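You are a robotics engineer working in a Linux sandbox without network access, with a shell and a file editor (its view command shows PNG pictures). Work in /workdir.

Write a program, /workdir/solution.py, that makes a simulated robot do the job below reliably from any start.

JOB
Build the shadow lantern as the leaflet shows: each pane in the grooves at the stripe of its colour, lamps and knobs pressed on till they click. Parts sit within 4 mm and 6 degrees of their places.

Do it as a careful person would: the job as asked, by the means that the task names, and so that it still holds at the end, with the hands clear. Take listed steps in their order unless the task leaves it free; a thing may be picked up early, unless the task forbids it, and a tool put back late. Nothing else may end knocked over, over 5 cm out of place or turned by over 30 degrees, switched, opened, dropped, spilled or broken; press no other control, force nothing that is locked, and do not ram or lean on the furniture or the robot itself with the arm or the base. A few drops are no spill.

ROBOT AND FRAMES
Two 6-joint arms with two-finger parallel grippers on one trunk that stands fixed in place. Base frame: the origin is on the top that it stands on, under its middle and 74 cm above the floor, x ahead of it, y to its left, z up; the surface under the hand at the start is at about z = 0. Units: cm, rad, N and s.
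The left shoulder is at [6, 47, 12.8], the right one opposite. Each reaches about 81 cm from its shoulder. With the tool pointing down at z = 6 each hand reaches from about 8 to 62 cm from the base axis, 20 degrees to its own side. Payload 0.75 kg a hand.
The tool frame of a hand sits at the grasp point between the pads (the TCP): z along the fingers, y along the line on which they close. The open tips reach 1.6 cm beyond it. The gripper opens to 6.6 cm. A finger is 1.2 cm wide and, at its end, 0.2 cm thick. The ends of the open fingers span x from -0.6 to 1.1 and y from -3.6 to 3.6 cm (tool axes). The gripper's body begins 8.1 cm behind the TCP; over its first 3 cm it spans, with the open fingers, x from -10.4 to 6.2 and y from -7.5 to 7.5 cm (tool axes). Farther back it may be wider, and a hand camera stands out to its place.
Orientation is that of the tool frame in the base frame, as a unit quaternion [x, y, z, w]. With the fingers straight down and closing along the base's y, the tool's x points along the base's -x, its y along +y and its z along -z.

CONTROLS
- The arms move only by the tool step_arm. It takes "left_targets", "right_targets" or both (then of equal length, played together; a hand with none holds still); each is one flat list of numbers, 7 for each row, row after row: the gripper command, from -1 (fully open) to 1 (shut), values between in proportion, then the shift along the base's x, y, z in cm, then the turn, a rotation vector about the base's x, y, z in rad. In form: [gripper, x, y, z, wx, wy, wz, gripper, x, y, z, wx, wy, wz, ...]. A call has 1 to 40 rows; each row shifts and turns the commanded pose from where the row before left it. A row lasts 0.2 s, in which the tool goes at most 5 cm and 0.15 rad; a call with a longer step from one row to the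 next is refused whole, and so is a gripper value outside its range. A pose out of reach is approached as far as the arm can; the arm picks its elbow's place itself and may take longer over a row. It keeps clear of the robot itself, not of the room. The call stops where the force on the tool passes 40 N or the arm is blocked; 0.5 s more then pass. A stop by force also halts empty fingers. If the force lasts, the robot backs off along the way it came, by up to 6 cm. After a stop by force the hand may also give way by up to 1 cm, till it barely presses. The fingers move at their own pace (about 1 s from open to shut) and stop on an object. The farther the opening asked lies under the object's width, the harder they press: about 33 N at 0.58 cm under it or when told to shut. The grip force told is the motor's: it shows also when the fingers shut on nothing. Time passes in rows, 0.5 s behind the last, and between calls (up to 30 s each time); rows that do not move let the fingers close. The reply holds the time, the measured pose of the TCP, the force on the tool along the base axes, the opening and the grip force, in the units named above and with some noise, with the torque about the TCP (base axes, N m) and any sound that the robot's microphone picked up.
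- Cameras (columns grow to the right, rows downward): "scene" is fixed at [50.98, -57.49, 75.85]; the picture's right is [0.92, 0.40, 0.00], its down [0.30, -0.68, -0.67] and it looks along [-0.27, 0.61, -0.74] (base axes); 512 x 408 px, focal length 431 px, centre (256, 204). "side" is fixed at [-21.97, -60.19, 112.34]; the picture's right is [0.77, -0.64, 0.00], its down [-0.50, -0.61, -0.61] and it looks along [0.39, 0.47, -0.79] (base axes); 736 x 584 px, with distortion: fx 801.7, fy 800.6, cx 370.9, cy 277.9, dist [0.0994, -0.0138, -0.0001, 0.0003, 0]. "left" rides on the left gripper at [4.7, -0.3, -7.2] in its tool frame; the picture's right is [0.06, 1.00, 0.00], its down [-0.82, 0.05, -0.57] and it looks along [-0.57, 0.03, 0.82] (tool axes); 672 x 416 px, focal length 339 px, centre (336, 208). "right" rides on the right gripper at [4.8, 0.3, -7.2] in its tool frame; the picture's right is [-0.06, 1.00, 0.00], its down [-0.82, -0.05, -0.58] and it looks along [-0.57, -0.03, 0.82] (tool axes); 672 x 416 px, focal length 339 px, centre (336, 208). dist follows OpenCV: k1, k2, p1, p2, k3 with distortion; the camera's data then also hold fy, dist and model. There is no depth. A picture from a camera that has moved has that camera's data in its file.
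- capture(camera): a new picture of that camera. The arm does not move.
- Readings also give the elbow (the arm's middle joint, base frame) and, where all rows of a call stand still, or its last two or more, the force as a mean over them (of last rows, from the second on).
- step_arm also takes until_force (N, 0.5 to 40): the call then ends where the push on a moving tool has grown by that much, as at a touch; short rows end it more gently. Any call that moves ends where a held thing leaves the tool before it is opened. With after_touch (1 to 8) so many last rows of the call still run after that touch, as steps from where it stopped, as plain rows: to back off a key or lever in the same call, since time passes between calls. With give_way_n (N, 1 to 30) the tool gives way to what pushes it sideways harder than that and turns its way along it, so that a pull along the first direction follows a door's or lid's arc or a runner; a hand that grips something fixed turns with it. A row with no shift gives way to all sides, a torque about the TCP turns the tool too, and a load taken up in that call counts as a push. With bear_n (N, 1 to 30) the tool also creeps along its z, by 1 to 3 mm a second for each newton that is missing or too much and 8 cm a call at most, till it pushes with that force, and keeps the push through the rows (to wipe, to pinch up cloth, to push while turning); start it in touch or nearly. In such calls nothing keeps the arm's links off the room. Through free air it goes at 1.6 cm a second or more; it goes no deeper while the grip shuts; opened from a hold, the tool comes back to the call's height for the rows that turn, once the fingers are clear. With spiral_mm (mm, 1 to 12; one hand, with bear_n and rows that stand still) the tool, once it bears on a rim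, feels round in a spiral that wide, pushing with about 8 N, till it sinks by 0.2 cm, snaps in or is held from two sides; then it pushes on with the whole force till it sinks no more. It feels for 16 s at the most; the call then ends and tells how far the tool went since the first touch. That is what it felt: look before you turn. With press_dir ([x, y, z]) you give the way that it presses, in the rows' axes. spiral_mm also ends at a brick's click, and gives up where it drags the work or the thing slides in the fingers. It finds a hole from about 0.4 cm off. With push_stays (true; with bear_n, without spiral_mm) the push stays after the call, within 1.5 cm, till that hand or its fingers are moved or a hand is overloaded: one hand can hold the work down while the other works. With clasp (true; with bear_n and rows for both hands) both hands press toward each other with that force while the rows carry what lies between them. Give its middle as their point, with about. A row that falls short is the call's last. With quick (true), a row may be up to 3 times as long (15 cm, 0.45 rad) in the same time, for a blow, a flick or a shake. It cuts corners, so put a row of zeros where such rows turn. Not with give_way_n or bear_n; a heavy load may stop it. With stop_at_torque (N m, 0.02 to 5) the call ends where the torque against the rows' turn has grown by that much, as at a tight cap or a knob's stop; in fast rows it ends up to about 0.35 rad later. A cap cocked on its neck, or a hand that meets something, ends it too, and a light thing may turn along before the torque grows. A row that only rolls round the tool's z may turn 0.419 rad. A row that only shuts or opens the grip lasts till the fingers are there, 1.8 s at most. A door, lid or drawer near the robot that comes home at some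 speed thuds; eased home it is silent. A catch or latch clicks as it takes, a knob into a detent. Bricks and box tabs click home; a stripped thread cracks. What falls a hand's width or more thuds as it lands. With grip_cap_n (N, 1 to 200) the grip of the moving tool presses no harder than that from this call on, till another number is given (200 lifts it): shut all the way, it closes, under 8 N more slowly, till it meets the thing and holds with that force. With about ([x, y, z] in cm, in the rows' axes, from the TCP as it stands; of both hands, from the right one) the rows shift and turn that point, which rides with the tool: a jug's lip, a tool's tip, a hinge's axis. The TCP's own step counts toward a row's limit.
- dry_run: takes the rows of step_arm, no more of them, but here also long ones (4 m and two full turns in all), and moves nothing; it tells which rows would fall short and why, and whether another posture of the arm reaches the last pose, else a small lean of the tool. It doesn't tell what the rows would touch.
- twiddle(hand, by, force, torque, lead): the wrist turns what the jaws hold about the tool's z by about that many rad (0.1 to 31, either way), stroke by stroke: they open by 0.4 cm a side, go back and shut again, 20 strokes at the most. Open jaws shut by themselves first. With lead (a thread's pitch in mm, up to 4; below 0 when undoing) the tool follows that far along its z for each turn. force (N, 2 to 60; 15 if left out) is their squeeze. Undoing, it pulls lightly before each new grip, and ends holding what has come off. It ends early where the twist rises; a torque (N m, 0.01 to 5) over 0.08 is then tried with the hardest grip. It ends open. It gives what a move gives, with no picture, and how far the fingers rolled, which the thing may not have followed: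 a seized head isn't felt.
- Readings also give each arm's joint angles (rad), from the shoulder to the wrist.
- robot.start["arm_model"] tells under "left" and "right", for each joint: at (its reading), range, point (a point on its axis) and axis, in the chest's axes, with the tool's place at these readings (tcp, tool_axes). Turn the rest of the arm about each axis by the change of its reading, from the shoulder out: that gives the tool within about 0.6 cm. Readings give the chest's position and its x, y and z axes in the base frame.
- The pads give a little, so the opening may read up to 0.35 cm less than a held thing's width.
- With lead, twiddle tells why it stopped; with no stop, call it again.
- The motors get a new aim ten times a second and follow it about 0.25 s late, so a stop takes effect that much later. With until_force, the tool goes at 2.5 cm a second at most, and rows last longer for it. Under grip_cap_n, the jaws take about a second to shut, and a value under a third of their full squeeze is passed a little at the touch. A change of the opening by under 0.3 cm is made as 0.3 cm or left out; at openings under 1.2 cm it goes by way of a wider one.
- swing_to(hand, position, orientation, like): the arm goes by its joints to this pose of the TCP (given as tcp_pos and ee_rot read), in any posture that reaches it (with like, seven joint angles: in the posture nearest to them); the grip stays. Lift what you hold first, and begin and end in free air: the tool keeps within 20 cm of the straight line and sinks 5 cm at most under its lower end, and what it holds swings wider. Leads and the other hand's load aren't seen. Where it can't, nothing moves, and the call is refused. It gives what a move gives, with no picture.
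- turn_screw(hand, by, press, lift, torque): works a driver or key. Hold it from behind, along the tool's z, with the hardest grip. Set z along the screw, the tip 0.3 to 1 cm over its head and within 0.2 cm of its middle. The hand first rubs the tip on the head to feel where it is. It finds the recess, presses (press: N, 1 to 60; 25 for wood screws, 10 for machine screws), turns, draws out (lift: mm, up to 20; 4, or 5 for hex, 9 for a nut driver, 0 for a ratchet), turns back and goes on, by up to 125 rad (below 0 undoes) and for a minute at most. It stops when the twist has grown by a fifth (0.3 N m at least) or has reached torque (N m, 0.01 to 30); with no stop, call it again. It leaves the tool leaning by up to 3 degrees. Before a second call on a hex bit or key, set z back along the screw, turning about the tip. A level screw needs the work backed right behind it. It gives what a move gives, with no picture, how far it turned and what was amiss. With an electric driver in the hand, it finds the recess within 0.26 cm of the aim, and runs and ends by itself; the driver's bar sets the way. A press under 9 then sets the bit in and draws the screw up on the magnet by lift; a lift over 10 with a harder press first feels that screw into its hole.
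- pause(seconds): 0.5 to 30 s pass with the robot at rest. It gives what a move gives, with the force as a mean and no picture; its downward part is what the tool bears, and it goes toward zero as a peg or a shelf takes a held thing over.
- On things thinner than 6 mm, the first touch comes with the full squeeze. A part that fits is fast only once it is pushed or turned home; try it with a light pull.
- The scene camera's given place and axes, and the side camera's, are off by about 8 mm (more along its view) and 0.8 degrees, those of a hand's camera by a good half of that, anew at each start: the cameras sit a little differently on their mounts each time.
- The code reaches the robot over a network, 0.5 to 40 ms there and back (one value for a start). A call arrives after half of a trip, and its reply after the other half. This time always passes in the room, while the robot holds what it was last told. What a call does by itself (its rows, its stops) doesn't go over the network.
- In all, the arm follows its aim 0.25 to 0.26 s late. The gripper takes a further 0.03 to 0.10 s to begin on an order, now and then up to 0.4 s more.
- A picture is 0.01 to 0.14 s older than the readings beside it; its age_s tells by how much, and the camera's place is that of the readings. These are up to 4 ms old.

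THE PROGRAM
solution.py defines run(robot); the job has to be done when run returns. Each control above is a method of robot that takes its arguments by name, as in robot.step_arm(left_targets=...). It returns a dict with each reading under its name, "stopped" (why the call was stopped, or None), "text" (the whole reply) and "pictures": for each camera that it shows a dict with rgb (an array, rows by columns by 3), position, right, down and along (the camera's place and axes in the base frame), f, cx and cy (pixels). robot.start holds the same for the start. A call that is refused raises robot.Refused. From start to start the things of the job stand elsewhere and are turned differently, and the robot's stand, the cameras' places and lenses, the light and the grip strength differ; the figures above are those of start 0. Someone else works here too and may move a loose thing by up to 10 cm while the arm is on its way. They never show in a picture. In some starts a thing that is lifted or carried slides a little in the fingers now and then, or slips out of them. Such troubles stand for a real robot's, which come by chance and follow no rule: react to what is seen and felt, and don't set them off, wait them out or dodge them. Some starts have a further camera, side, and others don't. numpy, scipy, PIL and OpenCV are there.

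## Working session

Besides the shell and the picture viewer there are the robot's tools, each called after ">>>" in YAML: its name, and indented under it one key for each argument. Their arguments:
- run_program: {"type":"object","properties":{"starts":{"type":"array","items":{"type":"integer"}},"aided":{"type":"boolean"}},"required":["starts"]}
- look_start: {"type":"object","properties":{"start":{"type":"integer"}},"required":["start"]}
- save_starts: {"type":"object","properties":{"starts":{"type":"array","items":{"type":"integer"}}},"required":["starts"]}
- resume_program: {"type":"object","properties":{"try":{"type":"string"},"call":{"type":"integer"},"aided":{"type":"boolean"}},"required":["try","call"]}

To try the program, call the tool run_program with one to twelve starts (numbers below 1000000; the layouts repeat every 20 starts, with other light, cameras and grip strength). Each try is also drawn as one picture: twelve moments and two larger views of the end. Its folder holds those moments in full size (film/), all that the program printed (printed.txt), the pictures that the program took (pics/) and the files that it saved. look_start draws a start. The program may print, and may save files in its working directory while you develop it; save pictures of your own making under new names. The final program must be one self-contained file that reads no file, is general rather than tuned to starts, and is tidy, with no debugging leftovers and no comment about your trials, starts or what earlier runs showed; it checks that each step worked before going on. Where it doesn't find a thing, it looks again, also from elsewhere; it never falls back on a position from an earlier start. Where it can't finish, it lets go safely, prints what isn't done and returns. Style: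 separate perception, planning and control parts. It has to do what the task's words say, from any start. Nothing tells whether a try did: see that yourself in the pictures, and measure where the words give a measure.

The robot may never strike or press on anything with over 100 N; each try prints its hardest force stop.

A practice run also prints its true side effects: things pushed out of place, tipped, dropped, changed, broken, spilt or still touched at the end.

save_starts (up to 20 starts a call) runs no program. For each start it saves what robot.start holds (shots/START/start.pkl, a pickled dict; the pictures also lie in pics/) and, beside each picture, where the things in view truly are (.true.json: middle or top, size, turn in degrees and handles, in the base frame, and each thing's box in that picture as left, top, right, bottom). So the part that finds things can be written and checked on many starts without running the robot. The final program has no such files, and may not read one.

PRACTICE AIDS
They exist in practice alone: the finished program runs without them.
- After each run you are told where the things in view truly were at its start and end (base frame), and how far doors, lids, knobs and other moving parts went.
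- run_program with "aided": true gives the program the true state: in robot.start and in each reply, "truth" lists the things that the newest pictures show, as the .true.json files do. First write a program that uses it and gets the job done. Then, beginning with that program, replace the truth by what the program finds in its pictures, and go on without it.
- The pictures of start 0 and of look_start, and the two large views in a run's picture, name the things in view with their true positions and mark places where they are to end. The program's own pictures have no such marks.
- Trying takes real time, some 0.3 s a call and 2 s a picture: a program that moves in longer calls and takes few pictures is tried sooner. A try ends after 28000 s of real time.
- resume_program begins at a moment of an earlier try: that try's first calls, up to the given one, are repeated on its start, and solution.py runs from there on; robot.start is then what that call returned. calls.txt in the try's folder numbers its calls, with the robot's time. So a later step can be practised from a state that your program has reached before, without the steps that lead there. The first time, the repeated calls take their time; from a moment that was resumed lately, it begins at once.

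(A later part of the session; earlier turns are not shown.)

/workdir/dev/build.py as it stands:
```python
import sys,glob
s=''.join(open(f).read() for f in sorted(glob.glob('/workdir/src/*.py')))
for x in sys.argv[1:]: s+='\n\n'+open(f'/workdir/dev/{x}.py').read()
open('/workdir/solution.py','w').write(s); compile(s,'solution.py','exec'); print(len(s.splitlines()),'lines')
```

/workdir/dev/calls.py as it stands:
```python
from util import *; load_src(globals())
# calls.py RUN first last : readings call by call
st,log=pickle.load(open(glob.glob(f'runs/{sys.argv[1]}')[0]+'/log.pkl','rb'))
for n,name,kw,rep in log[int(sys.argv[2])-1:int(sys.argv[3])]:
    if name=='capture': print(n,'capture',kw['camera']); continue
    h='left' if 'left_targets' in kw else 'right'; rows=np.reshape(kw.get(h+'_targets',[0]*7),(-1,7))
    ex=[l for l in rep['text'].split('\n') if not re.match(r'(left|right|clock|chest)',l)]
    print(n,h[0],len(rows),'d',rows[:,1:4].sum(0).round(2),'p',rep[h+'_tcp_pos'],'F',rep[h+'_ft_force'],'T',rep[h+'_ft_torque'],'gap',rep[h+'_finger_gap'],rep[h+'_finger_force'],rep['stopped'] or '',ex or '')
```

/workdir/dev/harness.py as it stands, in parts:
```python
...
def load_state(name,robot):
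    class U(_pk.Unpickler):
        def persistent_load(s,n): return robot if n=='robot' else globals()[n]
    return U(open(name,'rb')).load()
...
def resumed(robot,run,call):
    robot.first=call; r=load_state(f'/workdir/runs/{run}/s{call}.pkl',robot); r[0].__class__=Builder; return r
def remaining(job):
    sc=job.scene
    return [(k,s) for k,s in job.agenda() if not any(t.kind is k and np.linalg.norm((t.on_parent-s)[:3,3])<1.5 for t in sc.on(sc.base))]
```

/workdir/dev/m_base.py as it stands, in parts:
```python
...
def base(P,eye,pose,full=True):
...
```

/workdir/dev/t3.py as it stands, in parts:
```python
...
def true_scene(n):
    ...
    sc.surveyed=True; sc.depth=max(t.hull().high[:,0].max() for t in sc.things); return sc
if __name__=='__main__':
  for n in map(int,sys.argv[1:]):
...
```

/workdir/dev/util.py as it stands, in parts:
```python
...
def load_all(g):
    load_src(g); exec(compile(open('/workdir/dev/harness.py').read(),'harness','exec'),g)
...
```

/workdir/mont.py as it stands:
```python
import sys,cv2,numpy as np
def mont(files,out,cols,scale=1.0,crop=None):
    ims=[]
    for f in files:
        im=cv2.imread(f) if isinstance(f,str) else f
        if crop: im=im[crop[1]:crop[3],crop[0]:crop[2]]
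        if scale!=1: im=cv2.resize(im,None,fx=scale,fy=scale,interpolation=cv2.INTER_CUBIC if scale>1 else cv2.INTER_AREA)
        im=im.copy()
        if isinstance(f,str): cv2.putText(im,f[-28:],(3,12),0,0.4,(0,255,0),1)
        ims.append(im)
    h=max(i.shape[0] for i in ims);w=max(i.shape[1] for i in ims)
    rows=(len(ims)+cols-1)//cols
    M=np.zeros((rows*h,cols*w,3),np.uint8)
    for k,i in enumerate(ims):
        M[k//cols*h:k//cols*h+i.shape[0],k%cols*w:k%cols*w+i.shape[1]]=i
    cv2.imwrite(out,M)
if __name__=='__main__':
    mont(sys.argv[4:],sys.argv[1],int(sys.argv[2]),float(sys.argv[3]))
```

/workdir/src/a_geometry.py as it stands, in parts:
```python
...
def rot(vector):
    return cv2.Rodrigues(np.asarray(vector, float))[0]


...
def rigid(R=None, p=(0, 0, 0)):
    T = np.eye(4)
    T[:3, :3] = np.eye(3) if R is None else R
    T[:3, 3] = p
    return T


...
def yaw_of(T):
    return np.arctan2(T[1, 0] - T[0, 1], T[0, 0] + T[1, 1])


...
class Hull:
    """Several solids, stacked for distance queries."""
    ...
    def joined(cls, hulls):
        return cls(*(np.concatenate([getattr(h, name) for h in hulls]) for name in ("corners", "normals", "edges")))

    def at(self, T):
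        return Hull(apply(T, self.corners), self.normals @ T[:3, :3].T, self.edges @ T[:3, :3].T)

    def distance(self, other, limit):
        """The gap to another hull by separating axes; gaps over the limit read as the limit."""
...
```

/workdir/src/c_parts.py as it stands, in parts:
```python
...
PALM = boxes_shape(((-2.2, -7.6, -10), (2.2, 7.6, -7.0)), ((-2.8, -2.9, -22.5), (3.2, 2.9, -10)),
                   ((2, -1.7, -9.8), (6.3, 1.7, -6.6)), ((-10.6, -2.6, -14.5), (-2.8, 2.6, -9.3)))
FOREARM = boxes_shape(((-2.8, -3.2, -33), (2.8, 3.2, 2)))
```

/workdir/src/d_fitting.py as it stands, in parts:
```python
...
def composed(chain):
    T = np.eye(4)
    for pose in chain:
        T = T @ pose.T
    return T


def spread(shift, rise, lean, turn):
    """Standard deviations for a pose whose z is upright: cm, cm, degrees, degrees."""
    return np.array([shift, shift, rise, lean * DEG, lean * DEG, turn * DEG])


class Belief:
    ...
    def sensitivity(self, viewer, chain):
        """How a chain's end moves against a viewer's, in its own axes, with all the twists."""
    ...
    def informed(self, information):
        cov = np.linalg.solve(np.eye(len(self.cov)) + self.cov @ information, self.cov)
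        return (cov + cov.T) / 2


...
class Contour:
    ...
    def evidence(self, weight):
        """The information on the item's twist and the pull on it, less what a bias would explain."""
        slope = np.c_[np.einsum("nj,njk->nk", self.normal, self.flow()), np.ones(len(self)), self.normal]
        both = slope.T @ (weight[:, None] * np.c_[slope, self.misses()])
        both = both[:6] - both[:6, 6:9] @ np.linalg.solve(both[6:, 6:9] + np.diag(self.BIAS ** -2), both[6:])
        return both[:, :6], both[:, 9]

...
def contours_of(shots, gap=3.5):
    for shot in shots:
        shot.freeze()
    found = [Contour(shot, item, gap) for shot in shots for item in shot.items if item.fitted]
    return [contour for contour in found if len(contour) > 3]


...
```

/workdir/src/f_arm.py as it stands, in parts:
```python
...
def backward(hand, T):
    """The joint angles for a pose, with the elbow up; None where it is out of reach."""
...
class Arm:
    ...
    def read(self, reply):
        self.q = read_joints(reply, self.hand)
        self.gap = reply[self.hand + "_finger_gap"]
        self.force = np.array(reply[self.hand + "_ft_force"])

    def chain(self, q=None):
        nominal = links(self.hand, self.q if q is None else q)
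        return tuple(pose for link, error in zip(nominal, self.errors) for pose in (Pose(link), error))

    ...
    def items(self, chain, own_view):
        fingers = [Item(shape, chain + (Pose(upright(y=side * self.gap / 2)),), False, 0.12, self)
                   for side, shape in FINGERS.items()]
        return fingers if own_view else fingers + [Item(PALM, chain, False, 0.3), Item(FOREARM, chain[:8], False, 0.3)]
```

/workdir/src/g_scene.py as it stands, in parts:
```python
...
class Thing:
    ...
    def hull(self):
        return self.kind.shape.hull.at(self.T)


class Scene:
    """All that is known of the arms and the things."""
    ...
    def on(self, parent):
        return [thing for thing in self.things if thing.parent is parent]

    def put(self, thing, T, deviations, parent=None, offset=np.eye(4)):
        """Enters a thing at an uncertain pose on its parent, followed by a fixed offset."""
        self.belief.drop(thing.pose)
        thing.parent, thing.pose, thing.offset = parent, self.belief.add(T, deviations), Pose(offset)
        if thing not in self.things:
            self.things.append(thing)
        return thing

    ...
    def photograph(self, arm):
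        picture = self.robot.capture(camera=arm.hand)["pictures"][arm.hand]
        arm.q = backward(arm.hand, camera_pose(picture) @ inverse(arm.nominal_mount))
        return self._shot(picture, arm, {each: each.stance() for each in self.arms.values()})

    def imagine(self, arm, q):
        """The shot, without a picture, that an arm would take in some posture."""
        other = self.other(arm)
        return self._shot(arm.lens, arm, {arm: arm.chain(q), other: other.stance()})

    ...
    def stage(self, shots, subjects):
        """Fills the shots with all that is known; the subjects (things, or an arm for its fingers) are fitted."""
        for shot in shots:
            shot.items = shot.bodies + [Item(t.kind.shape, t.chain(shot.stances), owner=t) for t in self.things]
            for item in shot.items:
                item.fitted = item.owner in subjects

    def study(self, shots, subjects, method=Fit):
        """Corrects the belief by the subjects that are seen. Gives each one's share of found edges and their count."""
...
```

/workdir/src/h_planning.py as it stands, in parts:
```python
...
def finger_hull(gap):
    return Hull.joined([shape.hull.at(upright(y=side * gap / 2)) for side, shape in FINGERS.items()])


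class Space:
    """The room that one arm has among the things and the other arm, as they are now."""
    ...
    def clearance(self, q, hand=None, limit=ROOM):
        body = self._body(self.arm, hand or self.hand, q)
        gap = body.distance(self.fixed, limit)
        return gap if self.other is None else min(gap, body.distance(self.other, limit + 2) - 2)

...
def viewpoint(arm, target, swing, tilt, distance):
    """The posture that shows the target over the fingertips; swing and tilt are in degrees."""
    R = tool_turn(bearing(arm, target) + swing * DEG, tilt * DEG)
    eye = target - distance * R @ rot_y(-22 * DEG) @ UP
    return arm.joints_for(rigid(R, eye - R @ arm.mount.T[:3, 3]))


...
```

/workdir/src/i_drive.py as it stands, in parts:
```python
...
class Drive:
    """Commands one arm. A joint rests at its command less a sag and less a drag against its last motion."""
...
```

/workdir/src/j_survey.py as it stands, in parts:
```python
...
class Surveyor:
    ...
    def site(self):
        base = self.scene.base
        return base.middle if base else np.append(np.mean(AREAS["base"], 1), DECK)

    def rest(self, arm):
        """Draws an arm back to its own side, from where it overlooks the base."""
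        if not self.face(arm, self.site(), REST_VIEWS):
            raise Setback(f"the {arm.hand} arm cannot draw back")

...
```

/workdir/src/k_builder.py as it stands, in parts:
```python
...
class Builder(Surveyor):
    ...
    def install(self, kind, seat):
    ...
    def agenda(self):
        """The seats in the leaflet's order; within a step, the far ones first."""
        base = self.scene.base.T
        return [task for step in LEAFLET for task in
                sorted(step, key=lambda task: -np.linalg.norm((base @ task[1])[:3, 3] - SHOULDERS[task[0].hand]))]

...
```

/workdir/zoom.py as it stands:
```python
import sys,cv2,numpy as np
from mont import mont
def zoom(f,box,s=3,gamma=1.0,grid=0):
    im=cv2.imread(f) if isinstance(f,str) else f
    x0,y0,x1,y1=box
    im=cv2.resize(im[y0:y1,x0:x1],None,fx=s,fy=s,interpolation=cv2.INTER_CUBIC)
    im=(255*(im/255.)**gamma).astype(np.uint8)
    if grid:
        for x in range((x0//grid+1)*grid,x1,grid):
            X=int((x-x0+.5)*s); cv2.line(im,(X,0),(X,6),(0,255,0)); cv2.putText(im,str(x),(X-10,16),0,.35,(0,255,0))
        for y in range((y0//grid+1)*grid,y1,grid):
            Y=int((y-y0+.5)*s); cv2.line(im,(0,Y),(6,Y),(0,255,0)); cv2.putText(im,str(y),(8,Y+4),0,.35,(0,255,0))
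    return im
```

```bash
cd /workdir && cat runs/022_start0/out.txt | cut -c1-250
```

```text
lamp right tilt 10 cost 0.7 [-1.76  0.    2.78]
  before grasp 0.92 52 [ 17.893 -23.475   1.816]
  grasp error [-0.054 -0.119 -0.026 -0.001  0.004 -0.001]
  gap 1.24 error [-0.034 -0.067 -0.048  0.001 -0.     0.001]
  look right [[0.72, 29.0], [0.96, 282.0]] doubt 0.061 grip [ 0.147  0.005 -0.092 -0.002  0.01   0.   ] off [ -1.   -0.9   6.8 -10.1  14.2  -6.5]
  look left [[0.93, 15.0], [0.9, 506.0]] doubt 0.029 grip [ 0.072 -0.006  0.051 -0.002  0.017  0.   ] off [ -0.4  -0.8   6.5 -16.6  17.2  -2.8]
  == over call 43 clock 130.7 true [([32.9, -4.7, 5.9], [4.5, 7.4], -59.0, 0)] mine [32.777 -4.636  5.846] base [([31.1, -4.4, 1.9], [0.0, 3.8], 171.0, 0)]
    peck [0. 0.] hover [ 0.4 -0.7  4.8  0.8 -3.2  2. ] landed [ 0.1 -0.8 -6.4  0.6 -2.5  3.1] F [-0.2  0.7  1.1]
    lower [ -0.3  -1.2 -10.1   3.6  -3.9   3.6] F [0.7 2.1 4.8]
    push 10 [ -0.4  -1.2 -10.5   5.1  -3.1   4.2] F [1.3 0.1 8.8]
      text ['heard: snap']
    push 15 [ -0.4  -1.2 -11.2   6.2  -3.7   6.9] F [ 2.8  5.2 12.7]
  confirm 0.75 96 [ 0.008 -0.005 -0.079 -0.001  0.006 -0.   ]
  == done call 54 clock 145.8 true [([32.8, -4.7, 4.2], [2.8, 5.6], -58.0, 0)] mine [32.776 -4.566  4.1  ] base [([31.1, -4.4, 1.9], [0.0, 3.8], 171.0, 0)]
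lamp right tilt 10 cost 0.7 [1.76 0.   2.78]
  before grasp 0.94 50 [ 17.896 -18.926   1.794]
  grasp error [ 0.003 -0.083 -0.076 -0.002 -0.001  0.001]
  gap 1.24 error [ 0.03  -0.115 -0.079 -0.     0.     0.   ]
  look right [[0.91, 28.0], [0.92, 286.0]] doubt 0.060 grip [ 0.042  0.007 -0.034 -0.002  0.011  0.   ] off [ -1.5  -1.8   6.2 -18.1  15.6  -1.3]
  look left [[0.96, 25.0], [0.9, 457.0]] doubt 0.027 grip [-0.022 -0.001  0.091 -0.002  0.017  0.   ] off [ -0.8  -1.6   5.8 -21.7  19.5   0.7]
  == over call 67 clock 174.3 true [([29.3, -4.3, 5.9], [4.5, 7.3], -79.0, 1)] mine [29.211 -4.168  5.788] base [([31.1, -4.4, 1.9], [0.0, 3.8], 171.0, 0)]
    peck [0. 0.] hover [-0.4 -1.5  3.4 -1.8  1.8 -0.1] landed [ 0.2 -0.3 -5.3  0.7  1.9  0.4] F [ 0.3 -0.5  0.6]
    lower [-0.  -0.2 -8.9  1.1  2.4  0.7] F [-0.2  0.4  1.5]
    push 10 [  0.1  -0.2 -10.    1.3   1.4   1.1] F [-0.1 -0.2  6.5]
    push 15 [ -0.2  -0.5 -10.    0.2   3.2   1.4] F [ 0.5 -0.1 11.4]
    push 20 [ -0.3  -0.8 -10.1  -0.3   3.    1.7] F [ 2.1  3.9 15.2]
      text ['heard: snap']
    push 25 [ -0.2  -0.8 -11.1   0.3   3.    1.7] F [ 2.   4.5 21.4]
  confirm 0.83 97 [ 0.014  0.007 -0.07  -0.001  0.009  0.   ]
  == done call 80 clock 192.3 true [([29.3, -4.2, 4.2], [2.8, 5.6], -79.0, 0)] mine [29.235 -4.074  4.113] base [([31.0, -4.5, 1.9], [0.0, 3.8], 171.0, 0)]
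spindle right tilt 0 cost 0.0 [0.  0.  0.6]
  before grasp 0.93 56 [ 36.927 -34.561   7.032]
  grasp error [ 0.12  -0.009 -0.045 -0.     0.001 -0.004]
  gap 1.06 error [ 0.122  0.009 -0.053 -0.001  0.001 -0.005]
  look right [[0.88, 82.0], [1.0, 217.0]] doubt 0.046 grip [-0.069 -0.009 -0.011  0.001  0.001  0.   ] off [-1.7  0.3  4.3 -8.8  4.8 -1.1]
  look left [[0.99, 71.0], [0.9, 416.0]] doubt 0.038 grip [-0.195 -0.03   0.174  0.     0.008  0.   ] off [ -1.   -0.7   3.2 -16.9   5.8   1.8]
  == over call 93 clock 224.4 true [([31.0, -4.3, 9.2], [2.8, 15.7], -39.0, 1)] mine [30.911 -4.352  8.962] base [([31.0, -4.5, 1.9], [0.0, 3.8], 171.0, 0)]
    peck [0. 0.] hover [ 0.1  0.4  2.6 -1.9  3.8  1.9] landed [-0.2 -1.4 -9.6 -1.8  3.4  1. ] F [1.9 3.9 1.1]
    lower [  0.4  -1.6 -16.7   1.1   2.    2.9] F [0.8 2.7 1.1]
  confirm 0.94 152 [-0.024 -0.02  -0.144 -0.002  0.012 -0.   ]
  == done call 102 clock 236.9 true [([31.1, -4.4, 7.1], [0.6, 13.5], -38.0, 0)] mine [31.014 -4.344  6.878] base [([31.0, -4.5, 1.9], [0.0, 3.8], 171.0, 0)]
drum right tilt 5 cost 0.0 [0. 0. 5.]
  before grasp 0.94 121 [ 27.855 -34.546   3.914]
  grasp error [ 0.178 -0.017 -0.033 -0.002  0.002 -0.001]
  gap 5.52 error [ 0.177  0.053 -0.053 -0.003  0.001  0.001]
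  look right [[0.83, 148.0], [0.99, 181.0], [0.0, 0.0]] doubt 0.121 grip [-0.352 -0.028  0.357  0.004 -0.003 -0.   ] off [  1.    0.9  -1.  -12.7   4.9   4.6]
  look left [[0.83, 85.0], [0.93, 142.0], [1.0, 20.0]] doubt 0.111 grip [-0.326 -0.025  0.303  0.005 -0.004 -0.   ] off [  0.7   0.    1.1 -12.4   2.4   7.4]
  == over call 115 clock 269.3 true [([31.1, -4.4, 11.1], [7.5, 14.7], -58.0, 1)] mine [31.092 -4.288 10.834] base [([31.0, -4.5, 1.9], [0.0, 3.8], 171.0, 0)]
    peck [0. 0.] hover [ 0.8  0.7  0.5 -2.1 -0.1  0.1] landed [ 0.7  0.8 -5.9  2.  -2.7  0.9] F [1.8 3.2 0.6]
    lower [  0.9   0.8 -18.3   9.4  -7.7   1.1] F [0.2 1.2 1.3]
    lower [  0.9   1.  -20.1  12.1  -9.3   1.5] F [1.7 2.  1. ]
  confirm 0.95 203 [ 0.043  0.014 -0.139 -0.    -0.002 -0.   ]
  == done call 126 clock 284.4 true [([31.1, -4.5, 8.5], [5.0, 12.0], -58.0, 0)] mine [30.963 -4.334  8.386] base [([31.0, -4.5, 1.9], [0.0, 3.8], 171.0, 0)]
vane wheel right tilt 0 cost 1.2 [ 0.  0. 12.]
  before grasp 0.88 120 [ 18.928 -33.58    1.672]
  grasp error [ 0.026  0.138 -0.078 -0.    -0.    -0.002]
  gap 5.47 error [ 0.009  0.11  -0.139  0.002 -0.003 -0.001]
  look right [[0.63, 126.0], [1.0, 141.0], [0.0, 0.0]] doubt 0.172 grip [ 0.247  0.008  0.014 -0.009  0.02  -0.   ] off [ -2.    0.5   7.6 -17.8  16.   -4.3]
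  look left [[0.5, 48.0], [0.98, 92.0], [0.78, 9.0]] doubt 0.126 grip [ 0.247  0.008  0.014 -0.009  0.02  -0.   ] off [ -1.5  -1.    9.3 -17.4  12.6  -3.3]
  look left [[0.84, 59.0], [0.85, 103.0], [0.83, 6.0]] doubt 0.061 grip [ 0.233  0.005  0.055 -0.009  0.021 -0.   ] off [ -0.1  -0.8  10.  -16.1  10.6  -3.6]
  == over call 142 clock 325.7 true [([31.0, -4.2, 14.7], [14.2, 15.3], -99.0, 1)] mine [30.918 -4.255 14.721] base [([31.0, -4.5, 1.9], [0.0, 3.8], 171.0, 0)]
    peck [0. 0.] hover [ 1.6  1.5  2.5  0.5 -3.6 -2.5] landed [ 0.4  0.8 -7.3  1.3  0.1 -2.9] F [4.1 6.1 1.6]
    lower [  0.7   1.6 -12.2   7.   -2.6  -3.1] F [3.1 4.  5.6]
  confirm 0.78 172 [-0.001  0.009 -0.147  0.01   0.019  0.   ]
  == done call 151 clock 337.1 true [([31.1, -4.5, 12.5], [12.0, 13.0], -99.0, 0)] mine [30.977 -4.365 12.374] base [([31.0, -4.5, 1.9], [0.0, 3.8], 171.0, 0)]
```

```bash
cd /workdir && cat > dev/x_exp.py <<'EOF'
@experiment
def run(robot):
    job,plan=resumed(robot,'022_start0',151)
    for kind,seat in remaining(job): job.install(kind,seat)
EOF
python3 dev/build.py harness x_exp; ls runs/022_start0; tail -3 runs/022_start0/calls.txt | cut -c1-200
```

```text
1745 lines
calls.txt
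film
film.png
log.pkl
out.txt
pics
printed.txt
s102.pkl
s115.pkl
s126.pkl
s142.pkl
s151.pkl
s43.pkl
s54.pkl
s67.pkl
s80.pkl
s93.pkl
solution.py
149 337.1 s step_arm
150 337.1 s capture
151 337.2 s capture
```

>>> resume_program:
  try: "022_start0"
  call: 151
  aided: true

```text
start 0: the program ran to its end; ended at 358 s after 8 calls; force stops 0; side effects: lan post1 is still touched; picture: runs/023_start0/film.png
truly, at the start (base frame, cm): lantern base middle [31.1, -4.4, 1.9], turned 171.0 degrees; bamboo spindle middle [37.0, -34.5, 7.2], turned -90.0 degrees; picture drum middle [28.0, -34.5, 3.9], turned -90.0 degrees; vane wheel middle [19.0, -33.5, 1.7], turned -90.0 degrees; lantern post middle [39.5, 25.0, 8.2], turned -90.0 degrees; lantern post middle [39.5, 20.0, 8.2], turned -90.0 degrees; lantern post middle [39.5, 15.0, 8.2], turned -90.0 degrees; lantern post middle [39.5, 10.0, 8.2], turned -90.0 degrees; red lantern pane middle [24.9, -23.0, 6.1], turned -90.0 degrees; yellow lantern pane middle [29.9, -23.0, 6.1], turned -90.0 degrees; red lantern pane middle [34.9, -23.0, 6.1], turned -90.0 degrees; yellow lantern pane middle [39.9, -23.0, 6.1], turned -90.0 degrees; lantern top frame middle [24.5, 12.8, 1.6], turned -90.0 degrees; little lamp middle [18.0, -19.0, 1.8], turned -90.0 degrees; little lamp middle [18.0, -23.5, 1.8], turned -90.0 degrees; gold knob middle [18.5, 26.0, 1.7], turned -90.0 degrees
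truly, at the end (base frame, cm): lantern base middle [31.0, -4.5, 1.9], turned 171.0 degrees; bamboo spindle middle [30.9, -4.3, 7.1], turned -35.0 degrees; picture drum middle [30.5, -3.5, 9.8], turned -33.0 degrees; vane wheel middle [35.9, 7.0, 2.5], turned 70.0 degrees; lantern post middle [39.6, 24.9, 11.4], turned -90.0 degrees; lantern post middle [39.5, 20.0, 8.2], turned -90.0 degrees; lantern post middle [39.5, 15.0, 8.2], turned -90.0 degrees; lantern post middle [39.5, 10.0, 8.2], turned -90.0 degrees; red lantern pane middle [24.9, -23.1, 6.1], turned -90.0 degrees; yellow lantern pane middle [29.9, -23.1, 6.1], turned -90.0 degrees; red lantern pane middle [34.9, -23.0, 6.1], turned -90.0 degrees; yellow lantern pane middle [39.9, -23.0, 6.1], turned -90.0 degrees; lantern top frame middle [24.5, 12.8, 1.6], turned -90.0 degrees; little lamp middle [29.3, -4.2, 4.2], turned -79.0 degrees; little lamp middle [32.8, -4.8, 4.2], turned -58.0 degrees; gold knob middle [18.5, 26.0, 1.7], turned -90.0 degrees
time 16.64324927330017
```

```bash
cd /workdir && cat runs/023_start0/out.txt | cut -c1-250
```

```text
post left tilt 35 cost 1.5 [-4.91  4.91  0.6 ]
  before grasp 1.0 90 [39.311 25.194  8.146]
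  grasp error [ 0.    -0.166  0.018 -0.005 -0.002 -0.003]
  gap 1.7 error [-0.048 -0.217  0.028 -0.002 -0.004 -0.004]
Traceback (most recent call last):
  File "solution.py", line 1727, in run
    try: body(robot)
         ~~~~^^^^^^^
  File "solution.py", line 1745, in run
    for kind,seat in remaining(job): job.install(kind,seat)
                                     ~~~~~~~~~~~^^^^^^^^^^^
  File "solution.py", line 1664, in install
    self.bring(plan)
    ~~~~~~~~~~^^^^^^
  File "solution.py", line 1558, in bring
    self.go(plan.arm, self.reach(plan.arm, self.held_at(plan, kind.clear - kind.entry)))
    ~~~~~~~^^^^^^^^^^^^^^^^^^^^^^^^^^^^^^^^^^^^^^^^^^^^^^^^^^^^^^^^^^^^^^^^^^^^^^^^^^^^^
  File "solution.py", line 1443, in go
    self.drives[arm].follow(Space(self.scene, arm).route(q))
                            ~~~~~~~~~~~~~~~~~~~~~~~~~~~~^^^
  File "solution.py", line 1191, in route
    raise Setback(f"the {self.arm.hand} arm has no free way")
<run_path>.Setback: the left arm has no free way
```

View /workdir/runs/023_start0/film.png

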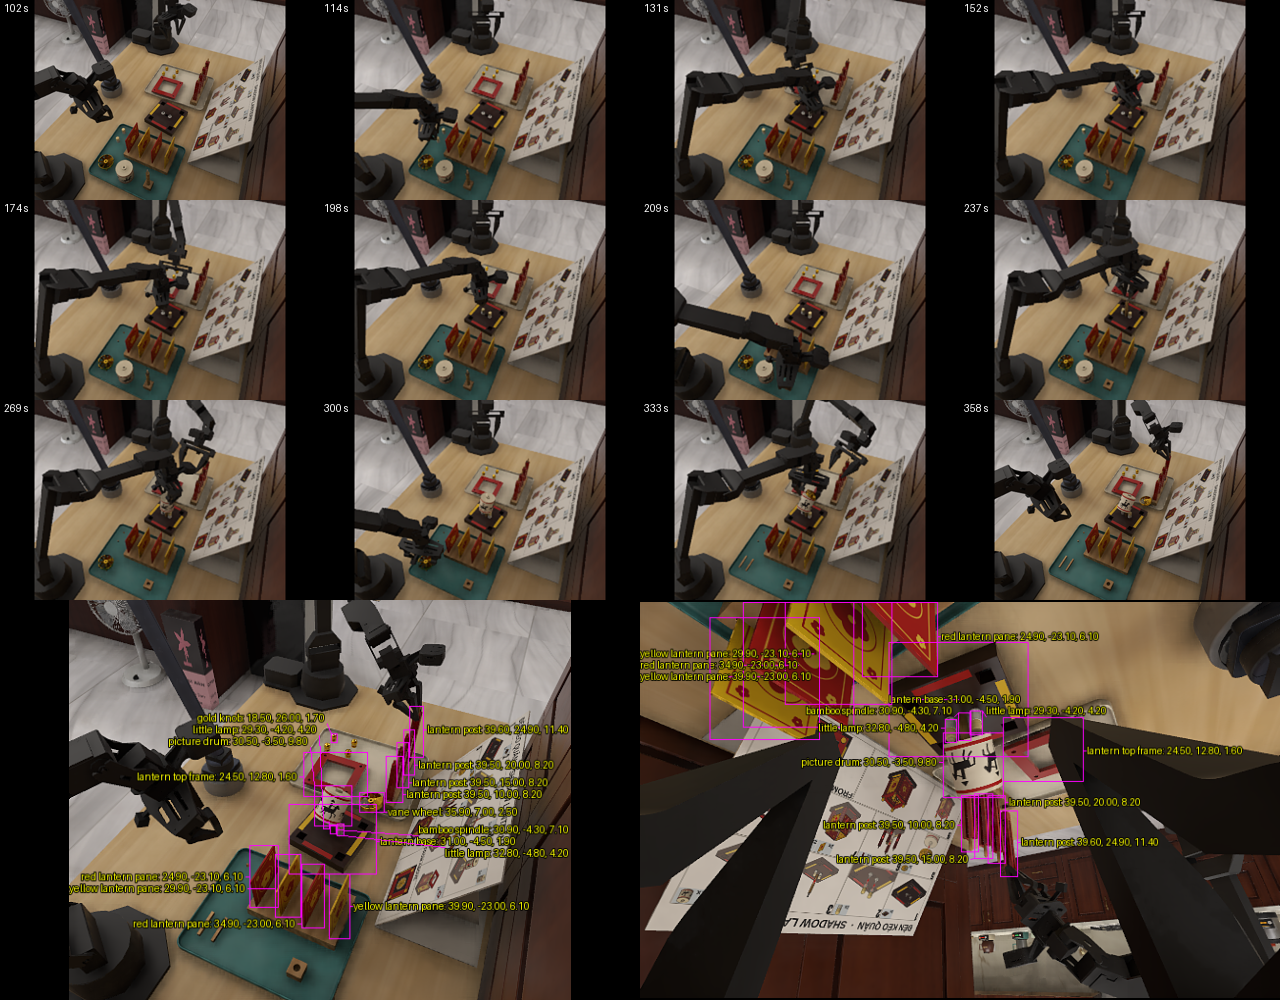

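```bash
cd /workdir && python3 dev/calls.py 023_start0 1 8 | cut -c1-220; python3 dev/calls.py 022_start0 110 121 | cut -c1-200; ls runs/023_start0/film runs/023_start0/pics
```

```text
1 r 17 d [-12.31 -23.17   5.9 ] p [18.38, -26.87, 25.77] F [-0.3, -0.1, 0.5] T [-0.06, 0.07, -0.02] gap 6.46 0.1  
2 l 1 d [0. 0. 0.] p [38.21, 8.22, 20.43] F [-2.9, 2.1, -0.8] T [-0.06, -0.05, 0.05] gap 3.4 0.1  
3 l 34 d [-1.09 16.56 -0.93] p [37.06, 24.66, 19.59] F [0.7, -0.3, -0.1] T [0.05, 0.03, 0.02] gap 3.4 0.2  
4 capture left
5 l 9 d [ 1.22  0.08 -3.51] p [38.13, 24.91, 16.15] F [-1.3, 1.1, -1.4] T [-0.12, -0.07, -0.07] gap 3.4 0.1  
6 l 8 d [ 1.   -0.16 -2.42] p [39.2, 24.59, 13.72] F [-1.5, 0.1, 0.1] T [-0.05, -0.01, -0.03] gap 3.4 0.1  
7 l 1 d [0. 0. 0.] p [39.24, 24.54, 13.74] F [0.3, -0.2, -0.1] T [-0.02, -0.06, -0.05] gap 1.7 33.1  
8 l 8 d [ 0.07 -0.02  3.25] p [39.28, 24.64, 16.95] F [-0.7, 0.8, -0.5] T [-0.01, -0.03, 0.01] gap 1.7 32.9  
110 l 40 d [17.45  7.38  1.21] p [38.13, 8.1, 20.35] F [-3.4, 2.5, -0.3] T [-0.04, -0.1, 0.03] gap 6.6 0.0  
111 l 2 d [-0.16  0.08  0.22] p [38.15, 8.17, 20.32] F [-3.4, 1.0, -0.8] T [-0.07, -0.05, 0.09] gap 6.6 0.0  
112 capture left
113 r 4 d [-0.04  0.05 -0.18] p [31.04, -3.57, 15.11] F [4.8, 5.5, 0.3] T [-0.05, 0.07, 0.05] gap 5.47 7.5  
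114 r 6 d [-0.12 -0.07 -1.09] p [30.93, -3.65, 14.13] F [4.1, 6.1, 1.6] T [-0.08, 0.0, -0.04] gap 5.47 8.4  
115 r 4 d [ 0.11  0.07 -1.12] p [30.95, -3.58, 13.65] F [3.1, 4.0, 5.6] T [-0.16, 0.07, -0.01] gap 5.47 7.8  
116 r 5 d [0.08 0.16 0.43] p [30.92, -3.62, 13.67] F [0.5, 1.9, 0.8] T [0.0, 0.07, 0.0] gap 5.47 7.9  
117 r 1 d [0. 0. 0.] p [30.88, -3.57, 13.68] F [1.0, 2.7, 1.0] T [0.0, 0.04, -0.01] gap 6.49 0.0  
118 r 8 d [-0.1  -0.02  2.03] p [30.89, -3.52, 15.56] F [1.1, 2.6, -0.8] T [0.06, -0.03, 0.01] gap 6.49 0.1  
119 r 8 d [-0.05 -0.09  3.07] p [30.78, -3.61, 18.73] F [0.0, -0.1, -1.3] T [-0.01, 0.03, -0.02] gap 6.49 0.1  
120 capture left
121 capture right
runs/023_start0/film:
00_102s.png
01_114s.png
02_131s.png
03_152s.png
04_174s.png
05_198s.png
06_209s.png
07_237s.png
08_269s.png
09_300s.png
10_333s.png
11_358s.png

runs/023_start0/pics:
184_right.json
184_right.png
188_left.json
188_left.png
```

```bash
cd /workdir && cat > dev/p1.py <<'EOF'
from util import *; load_all(globals())
class R: start=None
r=R(); job,plan=load_state('runs/022_start0/s151.pkl',r); sc=job.scene
st,log=pickle.load(open('runs/023_start0/log.pkl','rb'))
for n in (1,3):
    _,_,kw,rep=log[n-1]; h='left' if 'left_targets' in kw else 'right'; arm=sc.arms[h]; d=job.drives[arm]; T=d.aim
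    if n==3: arm.read(log[1][3])
    sp=Space(sc,arm); th=Hull.joined([t.hull() for t in sc.on(sc.base)])
    for row in np.reshape(kw[h+'_targets'],(-1,7)):
        T=rigid(rot(row[4:])@T[:3,:3],T[:3,3]+row[1:4]); q=backward(h,T)-d.sag; ch=arm.chain(q)
        print(h,T[:3,3].round(1),q.round(2),'clear %.1f'%sp.clearance(q,limit=6),'lantern',[round(x.distance(th,9),1) for x in (finger_hull(arm.gap).at(composed(ch)),PALM.hull.at(composed(ch)),FOREARM.hull.at(composed(ch[:8])))])
    arm.read(rep); print('reached',arm.q, rep[h+'_joint angles'])
EOF
python3 dev/p1.py
```

```text
right [30.7 -3.6 19.9] [ 1.04  0.47  1.02  0.04  1.6  -0.49] clear 2.2 lantern [np.float64(4.7), 9, 9]
right [30.4 -4.2 20.6] [ 1.04  0.43  1.06  0.04  1.59 -0.48] clear 3.0 lantern [np.float64(5.5), 9, 9]
right [30.  -5.3 21.8] [ 1.03  0.37  1.12  0.04  1.57 -0.45] clear 4.3 lantern [np.float64(6.7), 9, 9]
right [29.3 -6.8 23.2] [ 1.03  0.28  1.2   0.04  1.54 -0.42] clear 6.0 lantern [np.float64(8.3), 9, 9]
right [28.3 -8.7 24.7] [ 1.02  0.18  1.3   0.04  1.5  -0.38] clear 6.0 lantern [9, 9, 9]
right [ 27.2 -11.   26. ] [ 1.02  0.06  1.42  0.04  1.46 -0.33] clear 6.0 lantern [9, 9, 9]
right [ 25.9 -13.5  27. ] [ 1.01 -0.06  1.54  0.04  1.42 -0.28] clear 6.0 lantern [9, 9, 9]
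right [ 24.5 -16.2  27.6] [ 1.01 -0.19  1.66  0.04  1.37 -0.23] clear 6.0 lantern [9, 9, 9]
right [ 23.  -18.7  27.8] [ 1.   -0.31  1.78  0.05  1.33 -0.18] clear 6.0 lantern [9, 9, 9]
right [ 21.7 -21.1  27.5] [ 0.99 -0.43  1.9   0.05  1.29 -0.14] clear 6.0 lantern [9, 9, 9]
right [ 20.6 -23.1  27. ] [ 0.99 -0.53  2.    0.05  1.26 -0.1 ] clear 6.0 lantern [9, 9, 9]
right [ 19.7 -24.7  26.3] [ 0.99 -0.62  2.08  0.05  1.23 -0.06] clear 6.0 lantern [9, 9, 9]
right [ 19.  -25.8  25.7] [ 0.98 -0.68  2.14  0.05  1.2  -0.04] clear 6.0 lantern [9, 9, 9]
right [ 18.6 -26.5  25.3] [ 0.98 -0.72  2.18  0.05  1.19 -0.02] clear 6.0 lantern [9, 9, 9]
right [ 18.4 -26.7  25.2] [ 0.98 -0.73  2.19  0.05  1.19 -0.02] clear 6.0 lantern [9, 9, 9]
right [ 18.4 -26.7  25.2] [ 0.98 -0.73  2.19  0.05  1.19 -0.02] clear 6.0 lantern [9, 9, 9]
right [ 18.5 -26.5  25.2] [ 0.98 -0.72  2.18  0.05  1.19 -0.02] clear 6.0 lantern [9, 9, 9]
reached [ 0.976 -0.747  2.176  0.056  1.192 -0.03 ] [0.976, -0.747, 0.0, 2.176, 0.056, 1.192, -0.03]
left [38.1  8.2 21.3] [-0.59  0.39  1.3  -0.8   1.42  1.56] clear 4.5 lantern [9, 9, 9]
left [37.7  8.3 21.4] [-0.6   0.38  1.31 -0.79  1.42  1.53] clear 4.7 lantern [9, 9, 9]
left [37.   8.6 21.7] [-0.61  0.35  1.33 -0.76  1.42  1.47] clear 4.8 lantern [9, 9, 9]
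left [36.2  8.9 22.1] [-0.63  0.31  1.35 -0.72  1.41  1.4 ] clear 4.9 lantern [9, 9, 9]
left [35.2  9.4 22.6] [-0.65  0.27  1.38 -0.67  1.4   1.31] clear 4.8 lantern [9, 9, 9]
left [34.  10.1 23.1] [-0.67  0.22  1.42 -0.61  1.39  1.2 ] clear 5.2 lantern [9, 9, 9]
left [32.8 10.9 23.7] [-0.7   0.16  1.46 -0.55  1.38  1.08] clear 6.0 lantern [9, 9, 9]
left [31.6 11.9 24.3] [-0.73  0.1   1.5  -0.49  1.37  0.96] clear 6.0 lantern [9, 9, 9]
left [30.4 13.  24.9] [-0.76  0.03  1.55 -0.42  1.36  0.82] clear 6.0 lantern [9, 9, 9]
left [29.3 14.2 25.5] [-0.79 -0.03  1.59 -0.34  1.35  0.69] clear 6.0 lantern [9, 9, 9]
left [28.4 15.4 26.1] [-0.82 -0.1   1.64 -0.27  1.34  0.56] clear 6.0 lantern [9, 9, 9]
left [27.5 16.7 26.6] [-0.85 -0.16  1.68 -0.21  1.33  0.43] clear 6.0 lantern [9, 9, 9]
left [26.8 17.8 27.1] [-0.87 -0.22  1.72 -0.15  1.32  0.31] clear 6.0 lantern [9, 9, 9]
left [26.2 18.9 27.6] [-0.9  -0.27  1.76 -0.09  1.31  0.21] clear 6.0 lantern [9, 9, 9]
left [25.8 19.9 27.9] [-0.92 -0.31  1.79 -0.04  1.3   0.12] clear 6.0 lantern [9, 9, 9]
left [25.4 20.7 28.2] [-0.93 -0.35  1.81 -0.    1.3   0.04] clear 6.0 lantern [9, 9, 9]
left [25.2 21.2 28.4] [-0.94 -0.37  1.83  0.03  1.29 -0.01] clear 6.0 lantern [9, 9, 9]
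left [25.1 21.6 28.5] [-0.95 -0.39  1.84  0.04  1.29 -0.04] clear 6.0 lantern [9, 9, 9]
left [25.  21.7 28.6] [-0.95 -0.4   1.85  0.05  1.29 -0.06] clear 6.0 lantern [9, 9, 9]
left [25.5 21.5 27.8] [-0.95 -0.37  1.85  0.06  1.28 -0.07] clear 6.0 lantern [9, 9, 9]
left [26.1 21.6 27.3] [-0.95 -0.36  1.86  0.08  1.27 -0.12] clear 6.0 lantern [9, 9, 9]
left [27.1 21.8 26.7] [-0.94 -0.35  1.87  0.12  1.25 -0.19] clear 6.0 lantern [9, 9, 9]
left [28.3 22.1 25.8] [-0.93 -0.33  1.88  0.16  1.22 -0.28] clear 6.0 lantern [9, 9, 9]
left [29.8 22.4 24.8] [-0.92 -0.31  1.9   0.22  1.18 -0.39] clear 6.0 lantern [9, 9, 9]
left [31.2 22.8 23.8] [-0.91 -0.28  1.92  0.28  1.14 -0.51] clear 6.0 lantern [9, 9, 9]
left [32.7 23.2 22.8] [-0.9  -0.26  1.94  0.35  1.1  -0.64] clear 6.0 lantern [9, 9, 9]
left [34.  23.6 21.8] [-0.88 -0.23  1.96  0.41  1.06 -0.76] clear 5.8 lantern [9, 9, 9]
left [35.1 24.  21. ] [-0.87 -0.21  1.98  0.47  1.03 -0.87] clear 4.6 lantern [9, 9, 9]
left [36.1 24.3 20.3] [-0.87 -0.19  2.    0.51  1.   -0.97] clear 3.6 lantern [9, 9, 9]
left [36.7 24.5 19.7] [-0.86 -0.18  2.01  0.55  0.97 -1.04] clear 2.8 lantern [9, 9, 9]
left [37.1 24.6 19.4] [-0.85 -0.17  2.02  0.57  0.96 -1.08] clear 2.3 lantern [9, 9, 9]
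left [37.2 24.7 19.3] [-0.85 -0.17  2.02  0.58  0.95 -1.1 ] clear 2.2 lantern [9, 9, 9]
left [37.2 24.7 19.3] [-0.85 -0.17  2.02  0.58  0.95 -1.1 ] clear 2.2 lantern [9, 9, 9]
left [37.2 24.6 19.9] [-0.85 -0.18  2.01  0.58  0.96 -1.1 ] clear 2.6 lantern [9, 9, 9]
reached [-0.857 -0.178  2.004  0.572  0.958 -1.08 ] [0.857, -0.178, 0.0, 2.004, -0.572, 0.958, 1.08]
```

```bash
cd /workdir && python3 - <<'EOF'
import sys; sys.path.insert(0,'dev')
from util import *
st,log=pickle.load(open('runs/023_start0/log.pkl','rb'))
print([(t['name'],t['centre'],t['tilt']) for t in st.get('truth',[]) if any(k in t['name'] for k in ('drum','wheel','spindle'))])
print([(t['name'],t['centre'],t['tilt']) for t in log[3][3].get('truth',[]) if any(k in t['name'] for k in ('drum','wheel','spindle'))])
fs=sorted(glob.glob('runs/022_start0/pics/*.png'))[-2:]; print(fs)
ims=[cv2.imread(f) for f in fs]+[cv2.imread('runs/023_start0/pics/184_right.png'),cv2.resize(cv2.imread('runs/023_start0/film/11_358s.png')[60:300,120:508],(672,416))]
mont(ims,'v/a.png',2)
EOF
sed -n '148,160p' runs/023_start0/calls.txt
```

```text
[('bamboo spindle', [30.9, -4.3, 7.1], 3), ('picture drum', [30.5, -3.5, 9.8], 39), ('vane wheel', [35.9, 7.0, 2.5], 165)]
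[('bamboo spindle', [30.9, -4.3, 7.1], 3), ('picture drum', [30.5, -3.5, 9.8], 39), ('vane wheel', [35.9, 7.0, 2.5], 165)]
['runs/022_start0/pics/182_left.png', 'runs/022_start0/pics/183_right.png']
148 335.2 s step_arm
149 337.3 s step_arm
150 337.3 s capture
151 337.4 s capture
152 341.9 s step_arm
153 343.0 s step_arm
154 350.5 s step_arm
155 350.6 s capture
156 353.0 s step_arm
157 355.1 s step_arm
158 356.1 s step_arm
159 358.2 s step_arm
```

View /workdir/v/a.png

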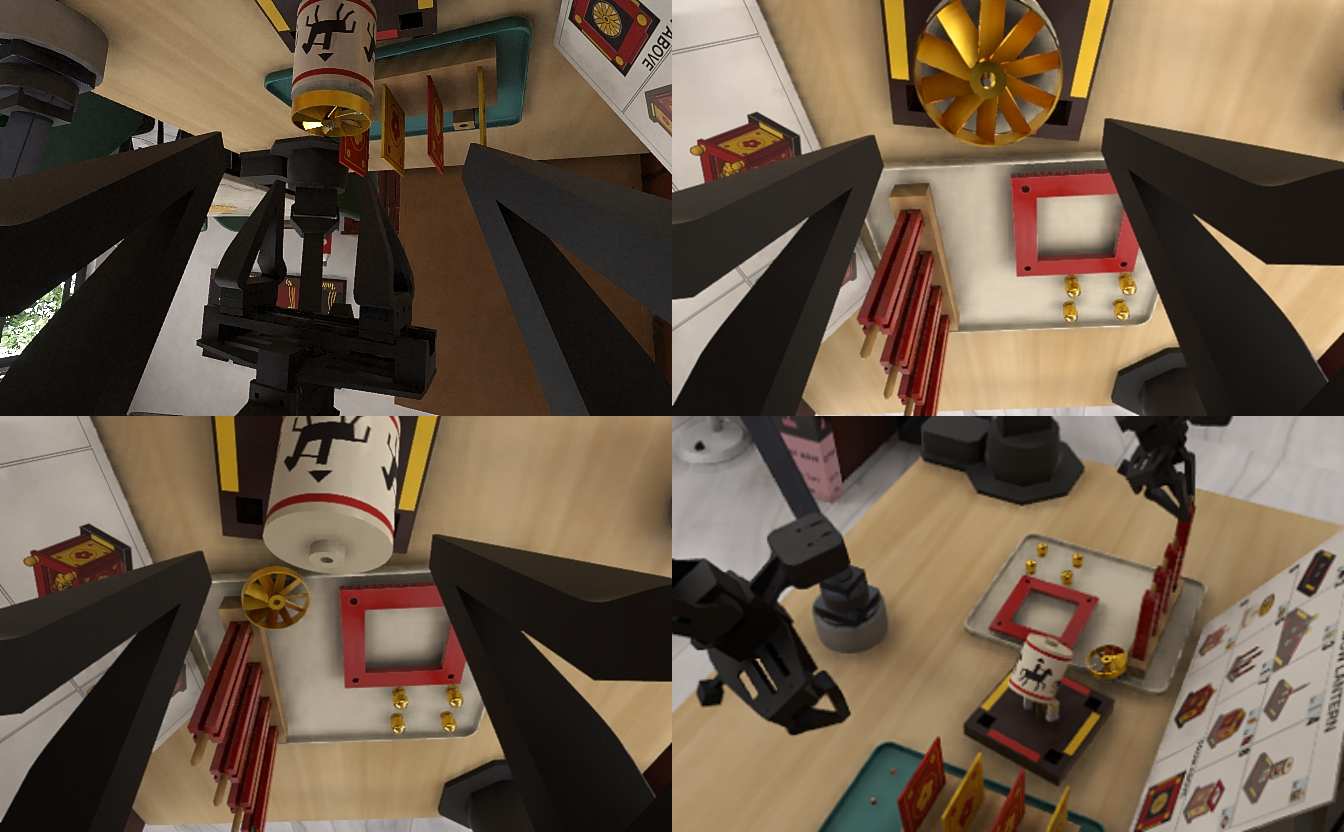

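```bash
cd /workdir && cat > dev/t7.py <<'EOF'
from util import *; load_all(globals())
import time,traceback
exec(open('dev/t3.py').read().split("if __name__")[0].split('\n',1)[1])
# kinematic rehearsal of the whole job: perfect arms, no pictures
def mark(*a): pass
def _play(self,legs,free,slack=True):
    self.arm.q=legs[-1][-1]; self.rows=getattr(self,'rows',0)+sum(map(len,legs))
Drive._play=_play; Drive.relax=lambda s:None
def _push(s,*a): s.sounds.append('snap')
Drive.push=_push
def _fingers(s,gap,squeeze=200): s.arm.gap=gap or CUR.width-.1
Drive.fingers=_fingers
Scene.photograph=lambda s,arm: s.imagine(arm,arm.q)
def _study(s,shots,subjects,method=None):
    s.stage(shots,subjects); b=s.belief; I=np.zeros_like(b.cov); n={t:0 for t in subjects}
    for c in contours_of(shots):
        link=b.sensitivity(c.shot.chain,c.item.chain); I+=link.T@c.evidence(np.full(len(c),.8))[0]@link; n[c.item.owner]+=len(c)
    b.cov=b.informed(I); return {t:(1.0*(k>0),k) for t,k in n.items()}
Scene.study=_study
def rehearse(n,verbose=False):
    global CUR
    sc=true_scene(n); job=Builder(sc.robot); job.scene=sc; arms=list(sc.arms.values()); job.drives={a:Drive(None,a,arms,sc.robot.start) for a in arms}
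    out=[]; so=sys.stdout; t0=time.time()
    for a in arms: job.rest(a); sc.study([sc.photograph(a)],[sc.base,a])
    for kind,seat in job.agenda():
        CUR=kind; buf=_io.StringIO(); sys.stdout=buf
        try:
            job.install(kind,seat); d=re.findall(r'doubt ([\d.]+)',buf.getvalue()); out.append(f"{kind.name[:2]}{len(d)}:{d[-1][1:4]}")
        except Setback as e:
            out.append(f'[{kind.name}: {e} @{[f.name for f in traceback.extract_tb(e.__traceback__)][2:4]}]')
            if verbose: sys.stdout=so; print(buf.getvalue()); return job
            part=next((t for a in arms for t in sc.on(a)),None) or next(t for t in sc.things if t.kind is kind and t.parent is not sc.base)
            sc.put(part,seat,spread(.05,.05,.2,.3),sc.base)
            for a in arms: a.q=viewpoint(a,job.site(),0,28,43)
        sys.stdout=so
    print(n,sc.base.T[:2,3],round(np.degrees(yaw_of(sc.base.T))),' '.join(out),round(time.time()-t0),flush=True)
if __name__=='__main__':
    for n in map(int,sys.argv[1:]): rehearse(n)
EOF
export OMP_NUM_THREADS=1 OPENBLAS_NUM_THREADS=1; (python3 dev/t7.py 0 1 > /tmp/a.txt 2>&1 & python3 dev/t7.py 2 3 > /tmp/b.txt 2>&1; wait); cat /tmp/a.txt /tmp/b.txt
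```

```text
Traceback (most recent call last):
  File "/workdir/dev/t7.py", line 38, in <module>
    for n in map(int,sys.argv[1:]): rehearse(n)
                                    ~~~~~~~~^^^
  File "/workdir/dev/t7.py", line 28, in rehearse
    job.install(kind,seat); d=re.findall(r'doubt ([\d.]+)',buf.getvalue()); out.append(f"{kind.name[:2]}{len(d)}:{d[-1][1:4]}")
    ~~~~~~~~~~~^^^^^^^^^^^
  File "/workdir/src/k_builder.py", line 158, in install
    self.observe(plan)
    ~~~~~~~~~~~~^^^^^^
  File "/workdir/src/k_builder.py", line 75, in observe
    self.look(plan, plan.arm)
    ~~~~~~~~~^^^^^^^^^^^^^^^^
  File "/workdir/src/k_builder.py", line 68, in look
    print("  look", arm.hand, [np.round(v, 2).tolist() for v in found.values()], "doubt %.3f" % misgiving(scene, plan, scene.belief.cov), "grip", twist_between(rigid(None, PINCH), part.pose.T), "off", self.off(plan))  # DBG
                                                                                                ~~~~~~~~~^^^^^^^^^^^^^^^^^^^^^^^^^^^^^^^
  File "/workdir/src/h_planning.py", line 192, in misgiving
    return np.sqrt(np.mean([np.trace(motion @ cov @ motion.T) for motion in motions]))
                                     ~~~~~~~^~~~~
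ValueError: matmul: Input operand 1 has a mismatch in its core dimension 0, with gufunc signature (n?,k),(k,m?)->(n?,m?) (size 222 is different from 228)
Traceback (most recent call last):
  File "/workdir/dev/t7.py", line 38, in <module>
    for n in map(int,sys.argv[1:]): rehearse(n)
                                    ~~~~~~~~^^^
  File "/workdir/dev/t7.py", line 28, in rehearse
    job.install(kind,seat); d=re.findall(r'doubt ([\d.]+)',buf.getvalue()); out.append(f"{kind.name[:2]}{len(d)}:{d[-1][1:4]}")
    ~~~~~~~~~~~^^^^^^^^^^^
  File "/workdir/src/k_builder.py", line 158, in install
    self.observe(plan)
    ~~~~~~~~~~~~^^^^^^
  File "/workdir/src/k_builder.py", line 75, in observe
    self.look(plan, plan.arm)
    ~~~~~~~~~^^^^^^^^^^^^^^^^
  File "/workdir/src/k_builder.py", line 68, in look
    print("  look", arm.hand, [np.round(v, 2).tolist() for v in found.values()], "doubt %.3f" % misgiving(scene, plan, scene.belief.cov), "grip", twist_between(rigid(None, PINCH), part.pose.T), "off", self.off(plan))  # DBG
                                                                                                ~~~~~~~~~^^^^^^^^^^^^^^^^^^^^^^^^^^^^^^^
  File "/workdir/src/h_planning.py", line 192, in misgiving
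    return np.sqrt(np.mean([np.trace(motion @ cov @ motion.T) for motion in motions]))
                                     ~~~~~~~^~~~~
ValueError: matmul: Input operand 1 has a mismatch in its core dimension 0, with gufunc signature (n?,k),(k,m?)->(n?,m?) (size 222 is different from 228)
```

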